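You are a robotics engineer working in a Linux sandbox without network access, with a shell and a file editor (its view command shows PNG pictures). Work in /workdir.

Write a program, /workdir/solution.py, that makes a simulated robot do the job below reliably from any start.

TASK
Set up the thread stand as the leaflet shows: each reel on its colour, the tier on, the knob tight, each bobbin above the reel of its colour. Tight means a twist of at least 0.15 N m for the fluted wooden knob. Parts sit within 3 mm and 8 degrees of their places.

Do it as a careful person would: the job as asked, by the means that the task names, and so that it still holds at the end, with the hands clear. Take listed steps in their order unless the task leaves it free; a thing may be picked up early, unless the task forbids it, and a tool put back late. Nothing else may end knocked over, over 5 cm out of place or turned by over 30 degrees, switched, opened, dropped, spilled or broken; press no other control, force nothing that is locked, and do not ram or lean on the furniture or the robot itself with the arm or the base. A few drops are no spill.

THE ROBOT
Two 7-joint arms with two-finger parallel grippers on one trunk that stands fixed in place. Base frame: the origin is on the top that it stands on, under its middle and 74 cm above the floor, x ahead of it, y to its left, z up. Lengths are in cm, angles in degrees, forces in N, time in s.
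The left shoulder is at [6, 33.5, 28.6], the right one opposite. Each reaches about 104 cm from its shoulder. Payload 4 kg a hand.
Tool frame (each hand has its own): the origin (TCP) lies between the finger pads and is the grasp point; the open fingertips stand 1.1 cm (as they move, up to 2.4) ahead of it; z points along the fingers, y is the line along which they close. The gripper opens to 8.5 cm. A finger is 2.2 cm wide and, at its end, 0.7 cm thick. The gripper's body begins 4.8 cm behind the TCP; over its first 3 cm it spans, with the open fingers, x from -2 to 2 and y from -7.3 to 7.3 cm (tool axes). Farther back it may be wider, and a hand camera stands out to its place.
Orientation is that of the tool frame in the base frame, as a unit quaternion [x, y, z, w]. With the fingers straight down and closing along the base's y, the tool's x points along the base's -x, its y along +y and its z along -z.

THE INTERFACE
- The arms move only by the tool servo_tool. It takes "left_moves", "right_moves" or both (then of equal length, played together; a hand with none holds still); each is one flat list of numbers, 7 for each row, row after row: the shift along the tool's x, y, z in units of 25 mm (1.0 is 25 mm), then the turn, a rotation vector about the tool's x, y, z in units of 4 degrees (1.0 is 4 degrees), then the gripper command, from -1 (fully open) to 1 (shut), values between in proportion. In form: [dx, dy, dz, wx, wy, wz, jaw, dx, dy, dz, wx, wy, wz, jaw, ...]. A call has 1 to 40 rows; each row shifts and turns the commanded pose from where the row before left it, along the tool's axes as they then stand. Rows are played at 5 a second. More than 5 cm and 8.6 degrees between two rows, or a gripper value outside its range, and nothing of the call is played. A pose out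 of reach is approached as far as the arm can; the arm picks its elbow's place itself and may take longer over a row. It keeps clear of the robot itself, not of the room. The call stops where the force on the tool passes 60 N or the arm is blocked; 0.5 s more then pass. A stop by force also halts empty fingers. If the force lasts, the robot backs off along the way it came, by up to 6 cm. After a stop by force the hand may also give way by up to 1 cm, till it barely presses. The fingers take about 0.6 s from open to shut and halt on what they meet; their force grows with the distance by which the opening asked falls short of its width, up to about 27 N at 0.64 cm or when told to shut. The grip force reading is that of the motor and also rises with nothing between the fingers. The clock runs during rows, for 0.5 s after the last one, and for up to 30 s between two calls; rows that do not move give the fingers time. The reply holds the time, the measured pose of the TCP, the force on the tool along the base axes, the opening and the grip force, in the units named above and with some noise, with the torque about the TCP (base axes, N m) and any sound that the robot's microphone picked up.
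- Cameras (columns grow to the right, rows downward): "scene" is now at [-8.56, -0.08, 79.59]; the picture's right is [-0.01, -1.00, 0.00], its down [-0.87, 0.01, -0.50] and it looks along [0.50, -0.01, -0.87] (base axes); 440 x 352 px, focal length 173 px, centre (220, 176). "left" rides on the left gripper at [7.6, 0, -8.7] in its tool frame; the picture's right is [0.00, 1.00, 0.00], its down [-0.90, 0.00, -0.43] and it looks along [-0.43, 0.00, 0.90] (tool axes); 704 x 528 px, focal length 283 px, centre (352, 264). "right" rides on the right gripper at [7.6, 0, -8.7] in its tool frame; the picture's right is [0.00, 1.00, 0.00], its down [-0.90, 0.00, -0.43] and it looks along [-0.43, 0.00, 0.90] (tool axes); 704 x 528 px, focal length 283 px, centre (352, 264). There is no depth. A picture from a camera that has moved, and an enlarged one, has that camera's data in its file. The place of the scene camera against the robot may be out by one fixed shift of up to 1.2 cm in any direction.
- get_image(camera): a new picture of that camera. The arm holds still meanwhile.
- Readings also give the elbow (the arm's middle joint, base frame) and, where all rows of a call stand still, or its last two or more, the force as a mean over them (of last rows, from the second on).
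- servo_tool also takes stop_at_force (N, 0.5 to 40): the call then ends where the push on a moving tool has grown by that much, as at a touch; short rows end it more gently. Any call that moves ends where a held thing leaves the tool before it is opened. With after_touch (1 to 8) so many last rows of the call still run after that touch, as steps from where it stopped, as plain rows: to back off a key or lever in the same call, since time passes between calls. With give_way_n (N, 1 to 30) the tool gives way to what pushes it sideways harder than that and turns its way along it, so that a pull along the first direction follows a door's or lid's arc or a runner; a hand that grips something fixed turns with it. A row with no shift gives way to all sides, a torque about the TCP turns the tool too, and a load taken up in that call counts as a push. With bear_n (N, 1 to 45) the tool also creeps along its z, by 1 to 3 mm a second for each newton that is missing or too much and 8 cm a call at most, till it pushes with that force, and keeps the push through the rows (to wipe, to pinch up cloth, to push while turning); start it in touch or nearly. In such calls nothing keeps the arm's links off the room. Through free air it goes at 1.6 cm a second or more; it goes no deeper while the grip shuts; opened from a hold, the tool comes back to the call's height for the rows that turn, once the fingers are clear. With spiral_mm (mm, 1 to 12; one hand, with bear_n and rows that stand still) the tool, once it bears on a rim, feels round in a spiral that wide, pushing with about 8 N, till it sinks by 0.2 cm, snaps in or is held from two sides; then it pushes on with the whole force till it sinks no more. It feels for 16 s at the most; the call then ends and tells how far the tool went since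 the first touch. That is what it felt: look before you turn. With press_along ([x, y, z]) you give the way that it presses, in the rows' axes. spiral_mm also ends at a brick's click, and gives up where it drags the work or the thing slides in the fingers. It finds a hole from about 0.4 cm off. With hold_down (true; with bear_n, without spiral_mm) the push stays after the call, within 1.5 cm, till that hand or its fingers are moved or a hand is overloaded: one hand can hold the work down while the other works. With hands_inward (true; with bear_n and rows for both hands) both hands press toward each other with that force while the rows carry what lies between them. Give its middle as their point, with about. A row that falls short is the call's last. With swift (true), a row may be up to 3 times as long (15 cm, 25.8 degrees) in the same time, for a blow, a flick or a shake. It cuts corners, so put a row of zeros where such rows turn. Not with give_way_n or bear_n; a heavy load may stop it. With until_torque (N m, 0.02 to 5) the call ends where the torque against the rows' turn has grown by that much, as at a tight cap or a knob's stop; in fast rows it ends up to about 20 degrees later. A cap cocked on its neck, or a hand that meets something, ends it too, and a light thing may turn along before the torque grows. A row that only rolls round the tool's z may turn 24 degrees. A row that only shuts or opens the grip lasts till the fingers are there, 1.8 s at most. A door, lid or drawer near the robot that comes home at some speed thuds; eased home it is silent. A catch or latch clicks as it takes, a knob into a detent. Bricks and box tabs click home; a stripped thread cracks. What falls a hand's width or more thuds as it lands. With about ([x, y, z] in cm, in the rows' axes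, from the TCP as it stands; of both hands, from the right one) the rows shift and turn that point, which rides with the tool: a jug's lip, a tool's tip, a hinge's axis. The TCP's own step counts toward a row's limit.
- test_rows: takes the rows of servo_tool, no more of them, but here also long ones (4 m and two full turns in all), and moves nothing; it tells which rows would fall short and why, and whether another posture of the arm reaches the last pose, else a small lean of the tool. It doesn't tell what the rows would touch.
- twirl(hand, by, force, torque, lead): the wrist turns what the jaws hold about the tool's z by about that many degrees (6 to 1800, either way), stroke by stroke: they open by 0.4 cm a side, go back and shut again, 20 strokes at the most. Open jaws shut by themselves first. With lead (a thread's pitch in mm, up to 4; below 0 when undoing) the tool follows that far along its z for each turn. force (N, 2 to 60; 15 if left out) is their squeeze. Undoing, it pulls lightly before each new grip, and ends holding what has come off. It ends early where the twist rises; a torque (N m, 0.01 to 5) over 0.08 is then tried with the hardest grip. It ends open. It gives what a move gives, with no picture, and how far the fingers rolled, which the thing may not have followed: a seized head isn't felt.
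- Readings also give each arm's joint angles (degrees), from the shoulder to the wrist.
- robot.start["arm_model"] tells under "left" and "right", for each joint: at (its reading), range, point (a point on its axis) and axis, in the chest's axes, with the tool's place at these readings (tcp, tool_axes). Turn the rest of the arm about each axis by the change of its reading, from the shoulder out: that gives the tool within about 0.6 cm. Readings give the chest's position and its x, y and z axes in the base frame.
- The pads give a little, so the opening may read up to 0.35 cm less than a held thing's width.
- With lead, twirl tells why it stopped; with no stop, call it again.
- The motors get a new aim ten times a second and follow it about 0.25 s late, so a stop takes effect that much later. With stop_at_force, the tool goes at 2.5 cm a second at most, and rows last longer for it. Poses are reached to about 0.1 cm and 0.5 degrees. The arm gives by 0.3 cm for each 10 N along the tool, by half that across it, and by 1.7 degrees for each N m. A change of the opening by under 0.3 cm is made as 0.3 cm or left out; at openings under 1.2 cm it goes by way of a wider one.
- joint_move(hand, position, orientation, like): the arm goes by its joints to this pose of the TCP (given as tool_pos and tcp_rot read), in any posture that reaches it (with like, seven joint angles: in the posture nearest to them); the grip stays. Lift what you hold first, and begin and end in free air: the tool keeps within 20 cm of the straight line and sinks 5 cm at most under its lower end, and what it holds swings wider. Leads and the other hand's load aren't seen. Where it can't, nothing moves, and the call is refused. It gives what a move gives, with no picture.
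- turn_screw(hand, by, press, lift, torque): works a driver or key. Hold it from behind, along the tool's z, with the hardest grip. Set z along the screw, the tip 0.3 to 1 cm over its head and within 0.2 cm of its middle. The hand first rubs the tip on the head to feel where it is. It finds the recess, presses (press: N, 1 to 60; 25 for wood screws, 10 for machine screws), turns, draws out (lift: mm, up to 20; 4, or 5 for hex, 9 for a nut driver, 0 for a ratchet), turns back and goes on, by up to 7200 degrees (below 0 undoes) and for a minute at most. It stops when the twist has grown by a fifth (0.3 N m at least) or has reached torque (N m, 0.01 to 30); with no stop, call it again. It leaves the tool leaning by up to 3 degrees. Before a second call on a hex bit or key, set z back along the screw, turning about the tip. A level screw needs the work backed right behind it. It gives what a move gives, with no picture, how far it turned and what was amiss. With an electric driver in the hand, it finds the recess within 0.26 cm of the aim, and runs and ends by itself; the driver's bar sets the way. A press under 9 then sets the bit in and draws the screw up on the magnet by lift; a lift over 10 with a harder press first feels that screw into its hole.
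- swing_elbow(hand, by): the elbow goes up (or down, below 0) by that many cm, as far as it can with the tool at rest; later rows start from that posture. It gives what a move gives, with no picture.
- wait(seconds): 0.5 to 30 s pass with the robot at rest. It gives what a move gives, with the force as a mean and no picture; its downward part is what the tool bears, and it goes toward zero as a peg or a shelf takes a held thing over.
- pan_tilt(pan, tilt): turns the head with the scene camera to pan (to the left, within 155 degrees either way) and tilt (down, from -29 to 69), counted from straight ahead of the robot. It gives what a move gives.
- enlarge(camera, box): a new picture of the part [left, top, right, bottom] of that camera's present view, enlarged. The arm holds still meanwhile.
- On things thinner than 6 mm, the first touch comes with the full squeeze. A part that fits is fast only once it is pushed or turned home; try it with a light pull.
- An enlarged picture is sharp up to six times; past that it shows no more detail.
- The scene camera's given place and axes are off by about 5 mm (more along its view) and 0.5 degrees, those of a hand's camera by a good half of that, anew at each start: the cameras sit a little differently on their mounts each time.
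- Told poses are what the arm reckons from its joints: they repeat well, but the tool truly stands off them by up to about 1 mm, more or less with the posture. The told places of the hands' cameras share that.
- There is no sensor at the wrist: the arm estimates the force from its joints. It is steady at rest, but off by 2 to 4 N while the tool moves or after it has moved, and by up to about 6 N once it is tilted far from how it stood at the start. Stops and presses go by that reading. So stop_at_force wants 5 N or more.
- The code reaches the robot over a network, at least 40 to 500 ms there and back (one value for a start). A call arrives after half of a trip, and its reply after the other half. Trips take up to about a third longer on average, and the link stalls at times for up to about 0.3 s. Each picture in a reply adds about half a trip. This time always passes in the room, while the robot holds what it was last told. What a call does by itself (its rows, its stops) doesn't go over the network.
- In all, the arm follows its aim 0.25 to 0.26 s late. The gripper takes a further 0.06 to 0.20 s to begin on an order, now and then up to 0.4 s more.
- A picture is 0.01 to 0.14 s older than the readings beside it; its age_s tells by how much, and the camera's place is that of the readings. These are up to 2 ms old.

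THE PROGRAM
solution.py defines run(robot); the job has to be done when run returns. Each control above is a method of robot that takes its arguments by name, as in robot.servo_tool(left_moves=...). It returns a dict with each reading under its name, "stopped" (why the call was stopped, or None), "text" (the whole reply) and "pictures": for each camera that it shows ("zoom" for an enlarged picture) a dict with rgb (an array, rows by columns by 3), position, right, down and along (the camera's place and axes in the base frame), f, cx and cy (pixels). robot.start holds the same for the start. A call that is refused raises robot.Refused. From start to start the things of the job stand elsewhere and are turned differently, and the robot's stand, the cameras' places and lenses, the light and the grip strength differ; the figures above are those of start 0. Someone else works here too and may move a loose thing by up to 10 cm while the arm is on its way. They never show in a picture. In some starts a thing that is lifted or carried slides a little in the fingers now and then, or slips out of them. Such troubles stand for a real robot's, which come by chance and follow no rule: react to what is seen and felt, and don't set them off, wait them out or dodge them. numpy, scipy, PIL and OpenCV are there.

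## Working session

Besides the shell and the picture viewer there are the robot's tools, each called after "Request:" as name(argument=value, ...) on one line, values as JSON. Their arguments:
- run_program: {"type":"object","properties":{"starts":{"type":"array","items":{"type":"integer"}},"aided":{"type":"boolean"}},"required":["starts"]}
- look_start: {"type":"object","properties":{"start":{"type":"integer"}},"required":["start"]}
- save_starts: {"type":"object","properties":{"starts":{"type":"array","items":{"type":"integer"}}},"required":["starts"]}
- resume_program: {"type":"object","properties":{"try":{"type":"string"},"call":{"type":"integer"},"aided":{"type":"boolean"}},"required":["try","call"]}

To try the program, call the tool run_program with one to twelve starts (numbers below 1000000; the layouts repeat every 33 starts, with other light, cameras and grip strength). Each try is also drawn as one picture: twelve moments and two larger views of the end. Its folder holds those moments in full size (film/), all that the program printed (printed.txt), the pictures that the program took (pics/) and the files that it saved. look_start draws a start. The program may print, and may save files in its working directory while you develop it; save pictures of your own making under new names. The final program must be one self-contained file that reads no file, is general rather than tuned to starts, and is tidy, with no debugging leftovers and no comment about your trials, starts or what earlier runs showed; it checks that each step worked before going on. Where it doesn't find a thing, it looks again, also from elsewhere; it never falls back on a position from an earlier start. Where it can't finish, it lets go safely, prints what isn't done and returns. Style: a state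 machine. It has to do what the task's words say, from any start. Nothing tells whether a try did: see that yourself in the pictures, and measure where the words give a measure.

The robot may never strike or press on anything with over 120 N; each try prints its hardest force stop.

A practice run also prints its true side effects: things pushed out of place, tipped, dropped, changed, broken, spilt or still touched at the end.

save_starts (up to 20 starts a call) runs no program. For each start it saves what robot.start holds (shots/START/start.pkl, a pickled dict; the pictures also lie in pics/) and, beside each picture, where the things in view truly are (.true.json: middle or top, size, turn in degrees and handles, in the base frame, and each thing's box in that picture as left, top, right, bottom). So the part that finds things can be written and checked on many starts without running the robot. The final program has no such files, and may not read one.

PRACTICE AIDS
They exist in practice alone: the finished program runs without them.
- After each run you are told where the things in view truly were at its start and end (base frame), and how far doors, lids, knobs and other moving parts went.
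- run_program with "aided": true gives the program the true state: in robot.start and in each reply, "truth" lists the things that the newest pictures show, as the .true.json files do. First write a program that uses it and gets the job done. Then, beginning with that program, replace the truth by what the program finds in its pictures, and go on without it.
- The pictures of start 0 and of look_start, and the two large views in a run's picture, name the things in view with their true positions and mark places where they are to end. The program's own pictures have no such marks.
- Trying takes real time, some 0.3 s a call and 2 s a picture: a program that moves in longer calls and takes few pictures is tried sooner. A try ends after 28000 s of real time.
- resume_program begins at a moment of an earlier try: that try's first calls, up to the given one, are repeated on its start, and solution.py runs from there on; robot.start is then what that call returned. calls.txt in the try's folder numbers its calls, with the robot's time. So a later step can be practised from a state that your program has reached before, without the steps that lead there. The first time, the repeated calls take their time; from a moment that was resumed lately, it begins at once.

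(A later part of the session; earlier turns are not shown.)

```bash
cd /workdir && cat src/30_vision.py src/40_body.py
```

```text
# -------------------------------------------------------------------- vision

FREE = (0, 1, 2, 3, 4, 5)
LEVEL = (0, 1, 2, 5)
RESTING = (0, 1, 5)


class View:
    """A picture with its camera: mount is its true pose in the frame told, gain undoes its colour cast."""

    def __init__(self, picture, mount=Pose(), gain=1.):
        axes = np.array([picture['right'], picture['down'], picture['along']], float).T
        self.told = Pose(picture['position'], Rotation.from_matrix(axes).as_matrix())
        self.camera, self.gain = self.told @ mount, gain
        self.rgb = np.asarray(picture['rgb'], np.float32)
        self.f = float(picture['f'])
        self.centre = np.array([picture['cx'], picture['cy']], float) - .5
        self.size = np.array(self.rgb.shape[1::-1])
        self.blocked = np.zeros(self.rgb.shape[:2], np.uint8)
        self.tone = np.log(self.rgb + 25)
        self.cache, self.pads = {}, None

    def project(self, points):
        local = self.camera.local(points)
        return self.centre + self.f * local[..., :2] / np.maximum(local[..., 2:], .1)

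    def ray(self, uv):
        xy = (np.asarray(uv, float) - self.centre) / self.f
        return np.concatenate([xy, np.ones_like(xy[..., :1])], -1) @ self.camera.R.T

    def at_height(self, uv, z):
        ray = self.ray(uv)
        return self.camera.p + ray * (z - self.camera.p[2]) / np.minimum(ray[..., 2:], -1e-3)

    def scale(self, point):
        """Pixels per cm at that point."""
        return self.f / max(self.camera.local(point)[2], 1.)

    def behind(self, bodies):
        """The same view without the parts that these convex bodies, given by their corners, cover."""
        view = copy.copy(self)
        view.blocked, view.cache = self.blocked.copy(), {}
        for corners in bodies:
            corners = corners[self.camera.local(corners)[:, 2] > 1]
            if len(corners) > 2:
                hull = cv2.convexHull(np.clip(self.project(corners), -2e4, 2e4).astype(np.int32))
                cv2.fillConvexPoly(view.blocked, hull, 1)
        return view

    def gripping(self, tool, opening):
        """The same view, for a thing whose rim has sunk into the pads."""
        view = copy.copy(self)
        view.pads = tool, opening
        return view

    def shows(self, uv):
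        inside = ((uv > 2) & (uv < self.size - 3)).all(-1)
        column, row = np.moveaxis(np.clip(np.rint(uv), 0, self.size - 1).astype(int), -1, 0)
        return inside & (self.blocked[row, column] == 0)

    def blurred(self, sigma):
        key = 'blur', round(2 * np.log2(sigma))
        if key not in self.cache:
            self.cache[key] = cv2.GaussianBlur(self.tone, (0, 0), 2 ** (key[1] / 2))
        return self.cache[key]

    def grain(self, cell):
        """Edge directions in cells of about that many pixels, as complex numbers of twice their angle."""
        key = 'grain', max(0, round(2 * np.log2(cell)))
        if key not in self.cache:
            size = np.rint(self.size / 2 ** (key[1] / 2)).astype(int)
            small = cv2.resize(self.tone, tuple(size), interpolation=cv2.INTER_AREA)
            small = cv2.GaussianBlur(small, (0, 0), .6)
            gx, gy = (cv2.Sobel(small, -1, *order, scale=1 / 8) for order in ((1, 0), (0, 1)))
            xx, yy, xy = (gx * gx).sum(2), (gy * gy).sum(2), (gx * gy).sum(2)
            floor = .03 ** 2 + 2 * np.percentile(xx + yy, 25)
            directions = (xx - yy + 2j * xy) / (xx + yy + floor)
            directions[cv2.resize(self.blocked, tuple(size), interpolation=cv2.INTER_NEAREST) > 0] = 0
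            directions[[0, -1]] = directions[:, [0, -1]] = 0
            self.cache[key] = directions.astype(np.complex64), size / self.size
        return self.cache[key]

    def edges_near(self, uv, normals, reach):
        """For each point the offset along its normal to the likeliest edge, and that edge's strength."""
        step = max(.5, reach / 5)
        offsets = np.arange(-8, 9) * step
        tangents = normals[:, ::-1] * [-1, 1]
        image, profile = self.blurred(max(.7, .8 * step)), 0
        for side in (-2, 0, 2):
            at = (uv + side * max(step, 1) * tangents)[:, None] + offsets[:, None] * normals[:, None]
            at = at.astype(np.float32)
            profile = profile + cv2.remap(image, at[..., 0], at[..., 1], cv2.INTER_LINEAR,
                                          borderMode=cv2.BORDER_REPLICATE) / 3
        slope = np.linalg.norm(profile[:, 2:] - profile[:, :-2], axis=2) * max(1., .8 / step)
        before, middle, after = slope[:, :-2], slope[:, 1:-1], slope[:, 2:]
        strength = middle ** 2 / (middle ** 2 + .07 ** 2) * ((middle >= before) & (middle > after))
        best = (strength * np.sqrt(middle) * np.exp(-(offsets[2:-2] / reach) ** 2)).argmax(1)
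        a, b, c, strength = (x[np.arange(len(uv)), best] for x in (before, middle, after, strength))
        return offsets[2:-2][best] + step * np.clip((a - c) / (2 * (a - 2 * b + c) - 1e-9), -.5, .5), strength

    def colours(self, points):
        uv = self.project(points)
        column, row = np.rint(uv[self.shows(uv)]).astype(int).T
        return (np.exp(self.blurred(1.)[row, column]) - 25) * self.gain


def trace(view, shape, pose):
    """The shape's visible edge points, their pixels and the edges' normals in the picture."""
    points, tangents = shape.edges(pose.local(view.camera.p))
    points = pose.apply(points)
    if view.pads is not None:
        tool, opening = view.pads
        _, y, z = tool.local(points).T
        shown = (abs(y) < opening / 2 - .1) | (z > tip_length(opening))
        points, tangents = points[shown], tangents[shown]
    uv = view.project(points)
    along = unit(view.project(points + .01 * tangents @ pose.R.T) - uv)
    return points, uv, along[:, ::-1] * [1, -1]


def match(view, shape, pose, shifts, cell, count=90):
    """For each shift of the pose, how well the picture's edges follow the shape's, from -1 to 1."""
    points, _, normals = trace(view, shape, pose)
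    if not len(points):
        return np.zeros(len(shifts))
    picked = np.unique(np.linspace(0, len(points) - 1, count).astype(int))
    directions, shrink = view.grain(cell * view.scale(pose.p))
    wanted = ((normals[picked, 0] - 1j * normals[picked, 1]) ** 2).astype(np.complex64)
    local = view.camera.local(points[picked]).astype(np.float32)
    moved = (shifts @ view.camera.R).astype(np.float32)
    depth = np.maximum(local[:, 2] + moved[:, 2:], .1)
    column, row = (np.clip((local[:, k] + moved[:, k:k + 1]) / depth * np.float32(view.f * shrink[k])
                           + np.float32((view.centre[k] + .5) * shrink[k]),
                           0, directions.shape[1 - k] - 1).astype(np.int32) for k in (0, 1))
    return (directions[row, column] @ wanted).real / len(picked)


def search(views, shape, poses, shifts, cell, count=90):
    """The best shift of each of the poses, as (score, pose), the best first."""
    found = []
    for pose in poses:
        scores = sum(match(view, shape, pose, shifts, cell, count) for view in views) / len(views)
        found.append((float(scores.max()), pose.shifted(shifts[scores.argmax()])))
    return sorted(found, key=lambda entry: -entry[0])


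def sightings(view, shape, pose, reach):
    """Edge points of the shape, with the normals and offsets of the planes in which they are seen."""
    points, uv, normals = trace(view, shape, pose)
    shown = view.shows(uv)
    points, uv, normals = points[shown], uv[shown], normals[shown]
    if not len(points):
        return points, points, np.zeros(0), np.zeros(0)
    reach = max(reach * view.scale(pose.p), 1.5)
    offsets, strength = view.edges_near(uv, normals, reach)
    planes = np.column_stack([normals, -((uv - view.centre) * normals).sum(1) / view.f]) @ view.camera.R.T
    return points, planes, offsets * view.camera.local(points)[:, 2] / view.f, strength


def robust_step(slopes, offsets, strength, reach, stiffness, expected=0.):
    """The step that best explains the offsets, with little heed to stray ones, drawn to the expected step."""
    step = np.zeros(slopes.shape[1])
    for _ in range(4):
        weighted = slopes.T * strength / (1 + ((offsets - slopes @ step) / max(reach / 3, .012)) ** 2)
        step = np.linalg.solve(weighted @ slopes + np.diag(stiffness), weighted @ offsets + stiffness * expected)
    return step


def stepped(pose, step):
    return Pose(pose.p + step[:3], Rotation.from_rotvec(step[3:]).as_matrix() @ pose.R)


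def refine(views, shape, pose, free=FREE, reaches=(.25, .15, .1, .06, .04, .03)):
    """Moves the pose, in its free directions, till the shape's edges lie on those in the pictures."""
    basis = np.eye(6)[:, list(free)]
    for reach in reaches:
        points, planes, offsets, strength = map(np.concatenate, zip(
            *(sightings(view, shape, pose, reach) for view in views)))
        if strength.sum() < 6:
            break
        slopes = np.hstack([planes, np.cross(points - pose.p, planes)]) @ basis
        stiffness = 8 * reach ** 2 * np.array([1, 1, 1, 2, 2, 2]) @ basis
        pose = stepped(pose, basis @ robust_step(slopes, offsets, strength, reach, stiffness))
    return pose


def calibrate(views, base):
    """How a hand's camera sits on its mount, from several of its views of the base at rest."""
    mount, basis = Pose(), np.eye(6)[:, RESTING]
    for reach in .6, .4, .3, .2, .12, .08, .05, .04, .03, .03:
        rows = []
        for view in views:
            camera = view.camera = view.told @ mount
            points, planes, offsets, strength = sightings(view, BASE, base, reach)
            rows.append((np.hstack([np.hstack([planes, np.cross(points - base.p, planes)]) @ basis,
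                                    -planes @ view.told.R, -np.cross(points - camera.p, planes) @ view.told.R]),
                         offsets, strength))
        expected = -np.concatenate([np.zeros(3), mount.p, Rotation.from_matrix(mount.R).as_rotvec()])
        step = robust_step(*map(np.concatenate, zip(*rows)), reach, np.repeat([.1, .5, 1500], 3), expected)
        base, mount = stepped(base, basis @ step[:3]), stepped(mount, step[3:])
    for view in views:
        view.camera = view.told @ mount
    return mount, base


def support(view, shape, pose, cell=.05):
    """How well the edges in sight agree with the pose, from -1 to 1, and how many points are in sight."""
    _, uv, normals = trace(view, shape, pose)
    shown = view.shows(uv)
    if shown.sum() < .3 * len(uv) or shown.sum() < 8:
        return 0., 0
    directions, shrink = view.grain(cell * view.scale(pose.p))
    column, row = ((uv[shown] + .5) * shrink).astype(int).T
    wanted = (normals[shown, 0] - 1j * normals[shown, 1]) ** 2
    return float((directions[row, column] * wanted).real.mean()), int(shown.sum())
# ---------------------------------------------------------- the robot's body

SHOULDERS = {'left': np.array([6, 33.5, 28.6]), 'right': np.array([6, -33.5, 28.6])}
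UPPER_ARM, FOREARM, WRIST_TO_TCP, LINK_RADIUS = 42.07, 31.4, 30.95, 5.5
FULL_OPENING, PAD_HALF_WIDTH = 8.5, 1.1


def tip_length(opening):
    """How far the fingertips stand ahead of the TCP."""
    return 2.42 - .0235 * (opening - 1.2) ** 2


def finger_boxes(opening):
    """Boxes (low corner, high corner) that make up the finger on the tool's +y side."""
    y, tip = opening / 2, tip_length(opening)
    return [((-1.1, y, tip - 3.8), (1.1, y + .68, tip)),
            ((-1.1, y + .68, tip - 3.8), (1.1, y + 1.25, tip - .6)),
            ((-1.35, y, tip - 5.6), (1.35, y + 3.1, tip - 3.8)),
            ((-2., max(y - 1.5, 0), -8.), (2., max(y + 3.1, 6.4), tip - 5.4))]


def finger_bodies(tool, opening):
    """The fingers and the palm as convex bodies, a little larger than they are."""
    boxes = finger_boxes(opening) + [((-3., 0., -8.), (3., 4., -4.8))]
    return [tool.apply(grid(*zip(np.array(low) - .08, np.array(high) + .08)) * [1, side, 1])
            for low, high in boxes for side in (-1, 1)]


def box_surface(low, high, spacing):
    points = grid(*(np.linspace(a, b, int(np.ceil((b - a) / spacing)) + 1) for a, b in zip(low, high)))
    return points[(np.isclose(points, low) | np.isclose(points, high)).sum(1) > 1]


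@functools.lru_cache(maxsize=None)
def hand_spheres(opening):
    """The hand up to the wrist as rows of x, y, z and radius, in the tool frame."""
    finger = np.vstack([box_surface(low, high, spacing)
                        for (low, high), spacing in zip(finger_boxes(opening), (.45, .55, .8, 1.3))])
    housings = np.vstack([box_surface((-5.3, -1.5, -11.5), (-3.2, 1.5, -8), 1.5),
                          box_surface((6.4, -1.3, -11.3), (9.7, 1.3, -8), 1.5),
                          box_surface((3.7, -4.6, -17), (8, 4.6, -13), 2.4),
                          box_surface((-3, -3.7, -9), (3, 3.7, -5), 2.)])
    fingers = np.vstack([finger, finger * [1, -1, 1]])
    barrel = [(0, 0, -b, 4.3 if b < 24 else 5.2) for b in np.arange(10, 32, 2.6)]
    return np.vstack([np.column_stack([fingers, np.where(fingers[:, 2] > -1.6, 0, .2)]),
                      np.column_stack([housings, np.full(len(housings), .4)]), barrel])


def posture(side, tool):
    """The wrist, the raised elbow and the strain, which is 1 at the edge of easy reach."""
    shoulder, wrist = SHOULDERS[side], tool.p - WRIST_TO_TCP * tool.axis
    length, line = np.linalg.norm(wrist - shoulder), unit(wrist - shoulder)
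    across = unit(np.cross(UP, line))
    along = min((UPPER_ARM ** 2 - FOREARM ** 2 + length ** 2) / (2 * length), UPPER_ARM)
    elbow = shoulder + along * line + np.sqrt(UPPER_ARM ** 2 - along ** 2) * np.cross(line, across)
    forearm = unit(wrist - elbow)
    hinge, bend = unit(np.cross(forearm, tool.axis)), between(forearm, tool.axis)
    if bend < 25 and hinge @ across < 0:
        hinge = -hinge
    twist, roll = between(across, hinge), between(hinge, -tool.R[:, 1])
    reach = np.linalg.norm((wrist - shoulder)[:2])
    strain = max((length - 50) / 22, (45 - reach) / 23, (bend - 62) / 48, (62 - bend) / 62, twist / 105, roll / 135)
    return wrist, elbow, strain


def arm_points(side, wrist, elbow):
    """Points along the arm's links; the elbow may swing to either side, which lowers them."""
    shoulder, share = SHOULDERS[side], np.linspace(0, 1, 8)[:, None]
    elbows = [shoulder + turn(wrist - shoulder, angle) @ (elbow - shoulder) for angle in (-35, 35)]
    return np.vstack([end + share * (e - end) for e in elbows for end in (wrist, (shoulder + e) / 2)])
```

```bash
cd /workdir && cat src/45_scene.py src/50_arm.py
```

```text
# ----------------------------------------------------------------- the scene

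COLOURS = ('green', 'yellow', 'orange', 'red', 'black', 'pink', 'purple', 'blue')


@dataclass(eq=False)
class Part:
    """A part of the kit. While its pose is None it is in a hand or has to be looked for."""
    shape: Shape
    colour: str = ''
    pose: Pose = None
    fitted: bool = False
    last_place: np.ndarray = None
    failed_grips: list = field(default_factory=list)
    decoys: list = field(default_factory=list)

    @property
    def name(self):
        return f'{self.colour} {self.shape.name}'.strip()

    def lose(self, place):
        self.pose, self.fitted, self.last_place = None, False, place


class Obstacles:
    """Distances to the table, the mat, the leaflet and a set of cylinders, less a margin for each."""

    def __init__(self, floor, mat, leaflet, cylinders):
        self.floor, self.mat, self.leaflet = floor, mat, leaflet
        ends = np.array([(a, b) for a, b, _ in cylinders])
        self.centres, self.axes = ends.mean(1), unit(ends[:, 1] - ends[:, 0])
        self.halves = np.linalg.norm(ends[:, 1] - ends[:, 0], axis=1) / 2
        self.radii = np.array([radius for _, _, radius in cylinders])

    def to_ground(self, points):
        distance = points[:, 2] - self.floor
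        if self.mat is not None:
            local = self.mat.local(points)
            over = np.column_stack([abs(local[:, :2]) - MAT_HALF, local[:, 2] - MAT_TOP])
            distance = np.minimum(distance, np.linalg.norm(np.maximum(over, 0), axis=1) + np.minimum(over.max(1), 0))
        return distance - .1

    def to_things(self, points):
        along = points @ self.axes.T - (self.centres * self.axes).sum(1)
        squared = (points ** 2).sum(1)[:, None] - 2 * points @ self.centres.T + (self.centres ** 2).sum(1)
        out, up = np.sqrt(np.maximum(squared - along ** 2, 0)) - self.radii, abs(along) - self.halves
        distance = np.hypot(np.maximum(out, 0), np.maximum(up, 0)) + np.minimum(np.maximum(out, up), 0)
        return np.minimum(distance.min(1) - .12, self.to_leaflet(points))

    def to_leaflet(self, points):
        if self.leaflet is None:
            return points[:, 2] - self.floor
        x, y, z = (self.leaflet.local(points) - on_sheet(0, 0)).T
        faces = np.array([abs(x) - SHEET_HALF, z * SHEET_SLOPE[1] - y * SHEET_SLOPE[2], -y,
                          z - SHEET_LENGTH * SHEET_SLOPE[2], y - 22])
        beside = np.hypot(np.maximum(faces[0], 0), np.maximum(faces[1:].max(0), 0)) + np.minimum(faces.max(0), 0)
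        return beside - .3 - .03 * np.clip(z, 0, 26)

    def clearance(self, spheres, floor=0.):
        points = spheres[:, :3]
        distance = np.minimum(np.minimum(self.to_ground(points), points[:, 2] - floor), self.to_things(points))
        return float((distance - spheres[:, 3]).min())


class Scene:
    """What is known of the table top. Below floor, nothing is known to be free."""

    def __init__(self):
        self.floor = 28.
        self.mat = self.leaflet = self.base = None
        self.patches = []
        self.tier, self.knob = Part(TIER), Part(KNOB)
        self.reels = [Part(REEL, colour) for colour in COLOURS]
        self.bobbins = [Part(BOBBIN, colour) for colour in COLOURS]
        self.parts = self.reels + [self.tier, self.knob] + self.bobbins

    def loose(self):
        return [part for part in self.parts if part.pose is not None and not part.fitted]

    def levels(self, point, margin=0.):
        """The heights of what a thing may rest on within that margin of the point, the likeliest first."""
        discs = [(self.pose_of(self.tier), TIER.radius, TIER_DISC), (self.base, BASE.radius, BASE_TOP)]
        surfaces = [(np.linalg.norm((point - pose.p)[:2]) - radius, pose.p[2] + top)
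                    for pose, radius, top in discs if pose is not None]
        surfaces += [((abs(self.mat.local(point)[:2]) - MAT_HALF).max(), MAT_TOP), (-np.inf, 0.)]
        return [height for outside, height in sorted(surfaces, key=lambda surface: surface[0] > 0) if outside <= margin]

    def seat(self, part):
        """Where the part belongs, in the base's frame."""
        if part.shape is TIER:
            return Pose((0, 0, SHOULDER))
        if part.shape is KNOB:
            return Pose((0, 0, SHOULDER + HUB_TOP - KNOB.bottom))
        index = self.patches.index(part.colour)
        if part.shape is REEL:
            return Pose(PEGS[index] + (BASE_TOP - REEL.bottom) * UP)
        return Pose(PINS[index] + (SHOULDER + TIER_DISC - BOBBIN.bottom) * UP)

    def on_seat(self, part, pose):
        return (self.base @ self.seat(part)).gap(pose)[0] < .25 and abs(wrap(pose.lean, 180)) < 8

    def pose_of(self, part):
        return self.base @ self.seat(part) if part.fitted else part.pose

    def stand_shape(self):
        """The stand as it is by now, in the base's frame, with the edges of its upper level."""
        shape = Shape('stand', BASE.radius, 0., STUD_TOP, .4)
        shape.include(BASE, np.zeros(3), edges=not self.tier.fitted)
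        for part in self.parts:
            if part.fitted:
                at = self.seat(part).p
                shape.include(part.shape, at, edges=part is self.tier)
                if part.shape is (BOBBIN if self.tier.fitted else REEL):
                    shape.ring(part.shape.radius, at[2] + part.shape.top, at)
        return shape

    def cylinders(self, without=()):
        def stack(pose, *layers, at=np.zeros(3)):
            return [(pose.apply(at + low * UP), pose.apply(at + high * UP), radius) for radius, low, high in layers]

        found = stack(Pose(), (8, 0, 70))
        for shoulder in SHOULDERS.values():
            found += stack(Pose(shoulder * [1, 1, 0]), (7, 0, 20))
        if self.mat is not None:
            found += stack(self.mat, (.45, 0, 1.1), at=MAT_PEG)
        if self.base is not None:
            found += stack(self.base, (BASE.radius, 0, BASE_TOP), (1.6, BASE_TOP, SHOULDER),
                           (.85, SHOULDER, SPIGOT_TOP), (.3, SPIGOT_TOP, STUD_TOP))
            for peg in PEGS:
                found += stack(self.base, (.3, BASE_TOP, PEG_TOP), at=peg)
        for part in self.parts:
            pose, shape = self.pose_of(part), part.shape
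            if pose is None or part in without:
                continue
            if shape is TIER:
                found += stack(pose, (TIER.radius, 0, TIER_DISC), (HUB_RADIUS, TIER_DISC, HUB_TOP))
                for pin in PINS:
                    found += stack(pose, (.25, TIER_DISC, PIN_TOP), at=pin)
            else:
                found += stack(pose, (shape.radius, shape.bottom, shape.top))
        return found
# ------------------------------------------------------------------ the arms

PARKING = {'left': Pose((34, 60, 41), frame(43)), 'right': Pose((34, -60, 41), frame(-43))}
ELBOW_UP = {'left': [-43, 10, 0, 80, 0, 90, 0], 'right': [43, 10, 0, 80, 0, 90, 0]}
TOUCH_FORCE = 7.
TALLEST_LOOSE = MAT_TOP + 2 * REEL.top


class Trouble(Exception):
    """A step did not go as it should."""


def jaw_for(opening):
    return float(np.clip(1 - 2 * opening / FULL_OPENING, -1, 1))


class Arm:
    """One arm with its hand and camera. It keeps track of the pose that it was last told."""

    def __init__(self, robot, side):
        self.robot, self.side = robot, side
        self.reply = robot.start
        self.told = self.tool
        self.camera = self.tool.inverse() @ View(robot.start['pictures'][side]).told
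        self.lens = View(robot.start['pictures'][side])
        self.mount, self.gain = Pose(), 1.
        self.jaw = -1.
        self.parked = False
        self.load = self.held = None

    def reading(self, name):
        return np.array(self.reply[f'{self.side}_{name}'], float)

    @property
    def tool(self):
        return Pose(self.reading('tool_pos'), Rotation.from_quat(self.reading('tcp_rot')).as_matrix())

    @property
    def opening(self):
        return float(self.reading('gripper_width'))

    def azimuth(self, point):
        return bearing(point - SHOULDERS[self.side])

    def call(self, control, **arguments):
        """Calls a control that moves the arm by itself."""
        self.reply = getattr(self.robot, control)(hand=self.side, **arguments)
        self.told, self.parked = self.tool, False

    def play(self, poses, **options):
        """Goes through the poses, a row each. Tells whether it was stopped."""
        self.parked = False
        for begin in range(0, len(poses), 40):
            rows, travelled = [], 0.
            for pose in poses[begin:begin + 40]:
                step = self.told.inverse() @ pose
                rows += [*step.p / 2.5, *Rotation.from_matrix(step.R).as_rotvec(degrees=True) / 4, self.jaw]
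                self.told, travelled = pose, travelled + np.linalg.norm(step.p)
            self.reply = self.robot.servo_tool(**{f'{self.side}_moves': [float(x) for x in rows]}, **options)
            if self.reply['stopped']:
                self.told = self.tool
                return True
            trust = 1. if options.get('bear_n') or self.told.gap(self.tool)[0] > .6 else min(.3 + travelled / 60, .8)
            self.told = blend(self.told, self.tool, trust)
        return False

    def move(self, goal, step=2., **options):
        """Goes straight to the goal. Tells whether it was stopped."""
        distance, angle = self.told.gap(goal)
        count = int(np.ceil(max(distance / step, angle / 6, 1)))
        return self.play([blend(self.told, goal, (i + 1) / count) for i in range(count)], **options)

    def settle(self, goal, tolerance=.06, tries=4):
        """Goes to a goal nearby, and corrects what the joints' friction leaves."""
        for _ in range(tries):
            self.move(goal, 1.)
            if np.linalg.norm(self.tool.p - goal.p) < tolerance:
                break

    def set_opening(self, opening):
        self.jaw = jaw_for(opening)
        self.play([self.told] * 2)

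    def roll(self, angle, step=7.5, **options):
        """Turns the tool about its own z."""
        shares = np.linspace(0, 1, int(abs(angle) / step) + 2)[1:]
        return self.play([self.told @ Pose(R=turn(UP, share * angle)) for share in shares], **options)

    def holds(self):
        return self.load is not None and self.opening > .5

    def check_hold(self):
        if not self.holds():
            raise Trouble(f'the {self.load.name} has slipped out of the fingers')

    def let_go(self, gap):
        self.set_opening(max(self.opening, grip_width(self.load.shape, self.held.axis[1])) + 2 * gap)
        self.load = None

    def load_points(self):
        return None if self.load is None else self.held.apply(self.load.shape.body)

    def unfold(self):
        """From whatever posture it starts in, to the parking place with the elbow up."""
        goal = PARKING[self.side]
        self.move(Pose((*self.tool.p[:2], goal.p[2] + 1), self.tool.R), 4.)
        self.call('joint_move', position=goal.p.tolist(), like=ELBOW_UP[self.side],
                  orientation=Rotation.from_matrix(goal.R).as_quat().tolist())
        self.parked = True

    def look(self, points=None):
        """A view that just takes in these points, or the camera's whole view."""
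        if points is None:
            return View(self.robot.get_image(camera=self.side)['pictures'][self.side], self.mount, self.gain)
        lens = self.lens
        lens.camera = self.tool @ self.camera @ self.mount
        uv = np.clip(lens.project(points), 0, lens.size)
        size = lens.size * np.clip((np.ptp(uv, axis=0) / lens.size).max(), 1 / 6, 1)
        corner = np.clip((uv.min(0) + uv.max(0) - size) / 2, 0, lens.size - size)
        reply = self.robot.enlarge(camera=self.side, box=[int(round(x)) for x in (*corner, *(corner + size))])
        return View(reply['pictures']['zoom'], self.mount, self.gain)

    def unhidden(self, view, load=True):
        """The view without what the fingers and their load cover."""
        covers = finger_bodies(self.tool, self.opening)
        if load and self.load is not None:
            covers += bodies(self.load.shape, self.tool @ self.held)
        return view.behind(covers)


def blend(a, b, share):
    turning = Rotation.from_matrix(a.R.T @ b.R).as_rotvec()
    return Pose(a.p + share * (b.p - a.p), a.R @ Rotation.from_rotvec(share * turning).as_matrix())


def sweep(arm, start, goal, step, arc=False):
    """Poses from start to goal, on a line or on an arc about the shoulder, without winding up the wrist."""
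    shoulder = SHOULDERS[arm.side]

    def coordinates(pose):
        azimuth, (heading, tilt, roll) = arm.azimuth(pose.p), frame_angles(pose.R)
        return np.array([*pose.p, np.linalg.norm((pose.p - shoulder)[:2]), azimuth,
                         azimuth + wrap(heading - azimuth), tilt, roll])

    a, b = coordinates(start), coordinates(goal)
    _, _, rise, out, swept = (b - a)[:5]
    length = np.linalg.norm([rise, out, np.radians(swept) * max(a[3], b[3])] if arc else goal.p - start.p)
    count = int(np.ceil(max(length / step, np.abs(b[5:] - a[5:]).sum() / 7.5, 1)))
    poses = []
    for share in np.arange(1, count + 1) / count:
        x, y, z, reach, azimuth, *angles = a + share * (b - a)
        if arc:
            x, y, _ = shoulder + reach * towards(azimuth)
        poses.append(Pose((x, y, z), frame(*angles)))
    return poses


class Space:
    """Tells where an arm, with what it carries, can be and how it gets there."""

    def __init__(self, arm, scene, without=()):
        self.arm = arm
        self.obstacles = Obstacles(scene.floor, scene.mat, scene.leaflet, scene.cylinders(without))

    def strain(self, tool):
        return posture(self.arm.side, tool)[2]

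    def clearance(self, tool, opening, load=None, floor=0.):
        """The least room round the hand, the arm and the load's points (tool frame)."""
        spheres = hand_spheres(round(opening, 1))
        if load is not None:
            spheres = np.vstack([spheres, np.column_stack([load, np.zeros(len(load))])])
        spheres = np.column_stack([tool.apply(spheres[:, :3]), spheres[:, 3]])
        wrist, elbow, _ = posture(self.arm.side, tool)
        links = arm_points(self.arm.side, wrist, elbow)
        return min(self.obstacles.clearance(spheres, floor), self.obstacles.to_leaflet(links).min() - LINK_RADIUS)

    def route(self, start, goal, opening, load=None, step=3.5):
        """Poses that go up, across and down at the lowest height that is clear, or None."""
        room = min(self.clearance(start, opening, load), self.clearance(goal, opening, load))
        strain = max(self.strain(start), self.strain(goal), 1.) + .06

        def clear(poses, needed, floor=0.):
            return all(self.strain(pose) <= strain and self.clearance(pose, opening, load, floor) >= needed
                       for pose in poses)

        needs = (min(room - .05, 1.),) if start.gap(goal)[0] < 3 else (1.2, TALLEST_LOOSE)
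        if clear(sweep(self.arm, start, goal, 1.), *needs):
            return sweep(self.arm, start, goal, step)
        low, high = sorted([start.p[2], goal.p[2]])
        for z, arc in itertools.product(sorted([high, *np.arange(low + 1.5, 44, 1.5)]), (False, True)):
            over_start, over_goal = (Pose((*pose.p[:2], max(z, pose.p[2])), pose.R) for pose in (start, goal))
            legs = [(start, over_start, False), (over_start, over_goal, arc), (over_goal, goal, False)]
            if (clear([over_start, over_goal] + sweep(self.arm, over_start, over_goal, 1.2, arc), 1.2, TALLEST_LOOSE)
                    and clear(sweep(self.arm, start, over_start, 1.2) + sweep(self.arm, over_goal, goal, 1.2),
                              min(room, 0) - .1)):
                return [pose for a, b, on_arc in legs for pose in sweep(self.arm, a, b, step, on_arc) + [b]]
        return None
```

```bash
cd /workdir && cat src/55_finding.py
```

```text
# ------------------------------------------------------------ finding things


def find_mat_roughly(view):
    """The dark green rectangle in the head's view, as (contrast, pose)."""
    xs, ys = np.arange(-20., 130), np.arange(-100., 100)
    uv = view.project(grid(xs, ys, [MAT_TOP])).reshape(len(xs), len(ys), 2).astype(np.float32)
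    tone = np.log(cv2.remap(view.rgb, uv[..., 0], uv[..., 1], cv2.INTER_LINEAR, borderValue=(110, 100, 90)) + 4)
    matlike = 3 * np.clip(tone[..., 1] - tone[..., 0], -.1, .3) - np.maximum(tone.mean(2), 3.8)
    offsets, found = grid(span(40, 1), span(40, 1)), []
    for yaw in range(0, 180, 2):
        outside = (abs(offsets @ turn(UP, yaw))[:, :2] - MAT_HALF).max(1).reshape(81, 81)
        inner, outer = np.clip(.5 - outside, 0, 1) * (outside > -4), np.clip(.5 + outside, 0, 1) * (outside < 4)
        contrast = cv2.filter2D(matlike, -1, (inner / inner.sum() - outer / outer.sum()).astype(np.float32))
        i, j = np.unravel_index(contrast.argmax(), contrast.shape)
        found.append((float(contrast[i, j]), Pose((xs[i], ys[j], 0), turn(UP, yaw))))
    return max(found, key=first)


def locate(views, shape, poses, shifts, cell, free=RESTING, count=90, keep=1):
    """The pose that suits the pictures best, starting from these, as (support, pose)."""
    found = []
    reaches = [reach for reach in (.9, .6, .4, .25, .15, .1, .06, .04, .03) if reach < 2 * cell][:6]
    for _, pose in search(views, shape, poses, shifts, cell, count)[:keep]:
        pose = refine(views, shape, pose, free, reaches)
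        scores, counts = np.array([support(view, shape, pose) for view in views]).T
        found.append((float(scores @ counts / max(counts.sum(), 1)), pose))
    return max(found, key=first)


def find_mat(views, rough):
    poses = [rough.turned(turn(UP, yaw)) for yaw in span(4, .7)]
    return locate(views, MAT, poses, grid(span(4, .3), span(4, .3)), .3, count=150)


def find_leaflet(views, mat):
    """It stands beside one of the mat's long sides and faces it."""
    poses = [mat @ Pose(R=turn(UP, side)) @ Pose((0, MAT_HALF[1] + 9.5, 0), turn(UP, yaw))
             for side in (0, 180) for yaw in span(27, 1.5)]
    shifts = grid(span(16, .5), span(7, .35)) @ mat.R.T
    return locate(views, LEAFLET, poses, shifts, .25, count=120, keep=3)


def find_disc(views, shape, near, shifts, cell=.3):
    """The base or the tier, standing level, but for a multiple of 45 degrees."""
    poses = [near.turned(turn(UP, yaw)) for yaw in np.arange(-22.5, 22.5, 15 * cell)]
    return locate(views, shape, poses, shifts, cell, count=160, keep=2)


WOOD = np.array([160., 130., 96.])
HUES = {'red': 2, 'orange': 25, 'yellow': 50, 'green': 130, 'blue': 221, 'purple': 267, 'pink': 337}


def colour_gain(views, base):
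    """The gain that gives the base's wood its true colour in these views of one camera."""
    return WOOD / np.median(np.vstack([view.colours(base.apply(circle(3.2, BASE_TOP, 24))) for view in views]), axis=0)


def colour_of(shape, samples):
    """The colour that a part of this shape has by these samples ('' for the knob), or None if it can be none."""
    if len(samples) < 5:
        return None
    chroma = samples[:, 0] - samples[:, 1:].mean(1) + .866j * (samples[:, 1] - samples[:, 2])
    vivid = abs(chroma) >= np.percentile(abs(chroma), 55)
    hue, strength = np.angle(chroma[vivid].mean(), deg=True), abs(chroma[vivid].mean())
    saturation, shade = strength / samples[vivid].max(1).mean(), np.percentile(samples.mean(1), 40)
    if shape is KNOB:
        return '' if abs(hue - 22) < 9 and .2 < saturation < .62 and strength < 75 and shade < 115 else None
    if np.median(abs(chroma)) < 11:
        return 'black' if shade < 70 else None
    name = min(HUES, key=lambda name: abs(wrap(hue - HUES[name])))
    needed = (.5, 55) if name in ('orange', 'yellow') else (.22, 26)
    return name if abs(wrap(hue - HUES[name])) < 14 and saturation > needed[0] and strength > needed[1] else None


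def read_patches(views, stand, base):
    """The colour round each peg, or None where it doesn't show."""
    names = []
    for peg in PEGS:
        ring = peg + circle(1.55, BASE_TOP + .05, 24)
        samples = [view.colours(base.apply(ring[stand.visible(ring, base.local(view.camera.p))])) for view in views]
        names.append(colour_of(REEL, np.vstack(samples)))
    return names


@dataclass
class Sighting:
    shape: Shape
    colour: str
    pose: Pose
    score: float
    weight: float


def resting_axes(shape):
    """The directions in which a part's axis may point while it rests or leans on something."""
    leans = {REEL: ((90, 180, 12), (70, 360, 20)), BOBBIN: ((90, 180, 15), (45, 360, 24)),
             KNOB: ((90, 360, 15), (180, 360, 360))}[shape]
    return [UP] + [towards(azimuth, lean) for lean, period, step in leans for azimuth in range(0, period, step)]


def seeds(view, centre, reach):
    """Pixels near centre where a patch of a part's size stands out from what lies round it."""
    offsets = span(reach + 4, .2)
    points = (centre * [1, 1, 0] + grid(offsets, offsets, [2.])).reshape(len(offsets), -1, 3)
    uv = view.project(points).astype(np.float32)
    tone = cv2.remap(view.blurred(max(.7, .08 * view.scale(centre))), uv[..., 0], uv[..., 1], cv2.INTER_LINEAR,
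                     borderMode=cv2.BORDER_REFLECT)
    levels = np.clip(100 * (tone - 3.2), 0, 255).astype(np.uint8)
    difference = (levels.astype(np.float32) - cv2.medianBlur(levels, 41)) / 100
    contrast = np.linalg.norm(difference - .6 * difference.mean(2, keepdims=True), axis=2) * view.shows(uv)
    contrast = cv2.morphologyEx(contrast, cv2.MORPH_OPEN, np.ones((3, 3)))
    contrast = cv2.GaussianBlur(contrast, (0, 0), 2.2)
    peaks = (contrast >= cv2.dilate(contrast, np.ones((9, 9)))) & (contrast > .07)
    peaks &= np.hypot(offsets[:, None], offsets) < reach
    return uv[peaks][np.argsort(-contrast[peaks])][:60].astype(float)


def rest(scene, view, shape, pose):
    """The pose laid onto what bears the part, where the picture leaves that open."""
    distance = np.linalg.norm(view.camera.p - pose.p)
    axis = pose.axis if shape is KNOB or pose.axis[2] > 0 else -pose.axis
    lean = between(axis, UP)
    stable = min((0, 90, 180), key=lambda angle: abs(angle - lean))
    if abs(lean - stable) < 2 + distance / 8:
        axis = towards(bearing(axis), stable)
    heights = np.array(scene.levels(pose.p, shape.top + shape.radius)) + shape.drop(axis)
    likeliest = scene.levels(pose.p)[0] + shape.drop(axis)
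    height = heights[np.argmin(abs(heights - pose.p[2]) + .01 * distance * (heights != likeliest))]
    if abs(height - pose.p[2]) > .2 + .025 * distance:
        return Pose(pose.p, swing(UP, axis))
    pose = Pose(view.at_height(view.project(pose.p), height), swing(UP, axis))
    return refine([view], shape, pose, RESTING, (.08, .04))


def judge(view, shape, pose):
    """The sighting of a part at that pose, or None if edges or colour speak against it."""
    score, count = support(view, shape, pose)
    skin = shape.skin[(unit(pose.local(view.camera.p) - shape.skin) * shape.normals).sum(1) > .45]
    colour = colour_of(shape, view.colours(pose.apply(skin)))
    if score > .48 and colour is not None:
        likelihood = 1. if abs(wrap(pose.lean, 90)) < 1 else .8
        return Sighting(shape, colour, pose, score, (score - .35) * count * shape.spacing * likelihood)
    return None


def sight(scene, view, shape, pose):
    return judge(view, shape, rest(scene, view, shape, refine([view], shape, pose, FREE, (.2, .12, .08, .05, .04))))


def identify(scene, view, uv, shapes, levels=(None,)):
    """The part that shows best near that pixel, or None."""
    found = []
    for shape, level in itertools.product(shapes, levels):
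        if level is None:
            level = scene.levels(view.at_height(uv, 2.))[0]
        poses = [Pose(view.at_height(uv, level + shape.drop(axis)), swing(UP, axis)) for axis in resting_axes(shape)]
        reach = shape.top + .6
        matches = search([view], shape, poses, grid(span(reach, .12), span(reach, .12)), .11, 60)
        found += [sight(scene, view, shape, pose) for rank, (score, pose) in enumerate(matches)
                  if score > max(.3, matches[0][0] - .15) and (rank < 3 or pose.lean < 1)]
    return max(filter(None, found), key=lambda entry: entry.weight, default=None)


def distinct(found):
    """Of sightings that take up the same place, the best; the best come first."""
    kept = []
    for entry in sorted(found, key=lambda entry: -entry.weight):
        if all(np.linalg.norm((entry.pose.p - other.pose.p)[:2]) > .7 * (entry.shape.radius + other.shape.radius)
               for other in kept):
            kept.append(entry)
    return kept


def spot_parts(scene, view, centre, reach):
    """The small parts that the view shows on the mat and the table within reach of centre."""
    covers = bodies(BASE, scene.base)
    covers.append(scene.leaflet.apply([on_sheet(x, up) for x in (-SHEET_HALF, SHEET_HALF) for up in (0, 29)]))
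    for part in scene.parts:
        if part.fitted or (part is scene.tier and part.pose is not None):
            covers += bodies(part.shape, scene.pose_of(part))
    clear = view.behind(covers)
    found, left = [], clear
    for uv in seeds(clear, centre, reach):
        entry = identify(scene, view, uv, (REEL, BOBBIN, KNOB)) if left.shows(uv) else None
        if entry is not None and clear.shows(view.project(entry.pose.p)):
            found.append(entry)
            left = left.behind(bodies(entry.shape, entry.pose, 0.))
    return found


def spot_on_stand(scene, view, part):
    """A part that has fallen onto the stand."""
    tops = [BASE_TOP, BASE_TOP + 2 * REEL.top] + [SHOULDER + TIER_DISC] * scene.tier.fitted
    clear = view.behind([body for other in scene.parts if other.fitted and other.colour == part.colour
                         for body in bodies(other.shape, scene.pose_of(other))])
    found = [identify(scene, view, uv, (part.shape,), scene.base.p[2] + np.array(tops))
             for uv in seeds(clear, scene.base.p, 12)]
    return [entry for entry in found if entry is not None and entry.colour == part.colour and entry.score > .58
            and clear.shows(view.project(entry.pose.p))]


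def note(scene, found):
    """Takes sightings into the scene. Only a clear one moves a part far. Returns the parts that were seen."""
    seen = []
    for entry in distinct(found):
        part = next(part for part in scene.parts if (part.shape, part.colour) == (entry.shape, entry.colour))
        if part.fitted or part in seen:
            continue
        near = part.pose is not None and np.linalg.norm(part.pose.p - entry.pose.p) < 2.5
        doubted = any(np.linalg.norm(place - entry.pose.p) < 1.5 for place in part.decoys)
        if near or entry.score > .78 or (part.pose is None and not doubted):
            part.pose = entry.pose
            part.fitted = part.shape is not KNOB and scene.on_seat(part, entry.pose)
            seen.append(part)
    return seen


def polish(view, shape, pose, tool):
    """The pose of a held part, from one that may be off by a few mm, as (support, pose)."""
    ray = unit(pose.p - view.camera.p)
    poses = [pose.turned(turn(tool.R[:, 1], angle)).shifted(depth * ray)
             for angle in span(4, 2) for depth in span(.6, .15)]
    shifts = grid(span(.45, .035), span(.14, .035)) @ [unit(np.cross(ray, tool.R[:, 1])), tool.R[:, 1], ray]
    poses = [refine([view], shape, pose, FREE, (.06, .04, .03, .02, .02))
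             for _, pose in search([view], shape, poses, shifts, .04, 200)[:6]]
    return max(((support(view, shape, pose, .03)[0], pose) for pose in poses), key=first)


def find_held(view, shape, expected, tool):
    """A part between the fingers, where it may have slid and turned, as (support, pose)."""
    best = polish(view, shape, expected, tool)
    if best[0] < .8:
        poses = [expected.turned(turn(tool.R[:, 1], angle)) for angle in span(30 if shape is TIER else 90, 6)]
        if shape is not TIER:
            poses += [Pose(expected.p, tool.R @ swing(UP, turn([0, 1, 0], angle) @ towards(90, skew)))
                      for skew in (-70, -50, -30, 30, 50, 70, 90) for angle in range(0, 360, 20)]
        shifts = grid(span(1.8, .1), [0], span(2.4, .15)) @ tool.R.T
        other = polish(view, shape, locate([view], shape, poses, shifts, .12, FREE, keep=5)[1], tool)
        best = other if other[0] > best[0] + .04 else best
    if shape is TIER:
        turns = [best[1] @ Pose(R=turn(UP, yaw)) for yaw in (0, 45)]
        return best[0], max(turns, key=lambda pose: support(view, HOLE, pose, .08)[0])
    return best
```

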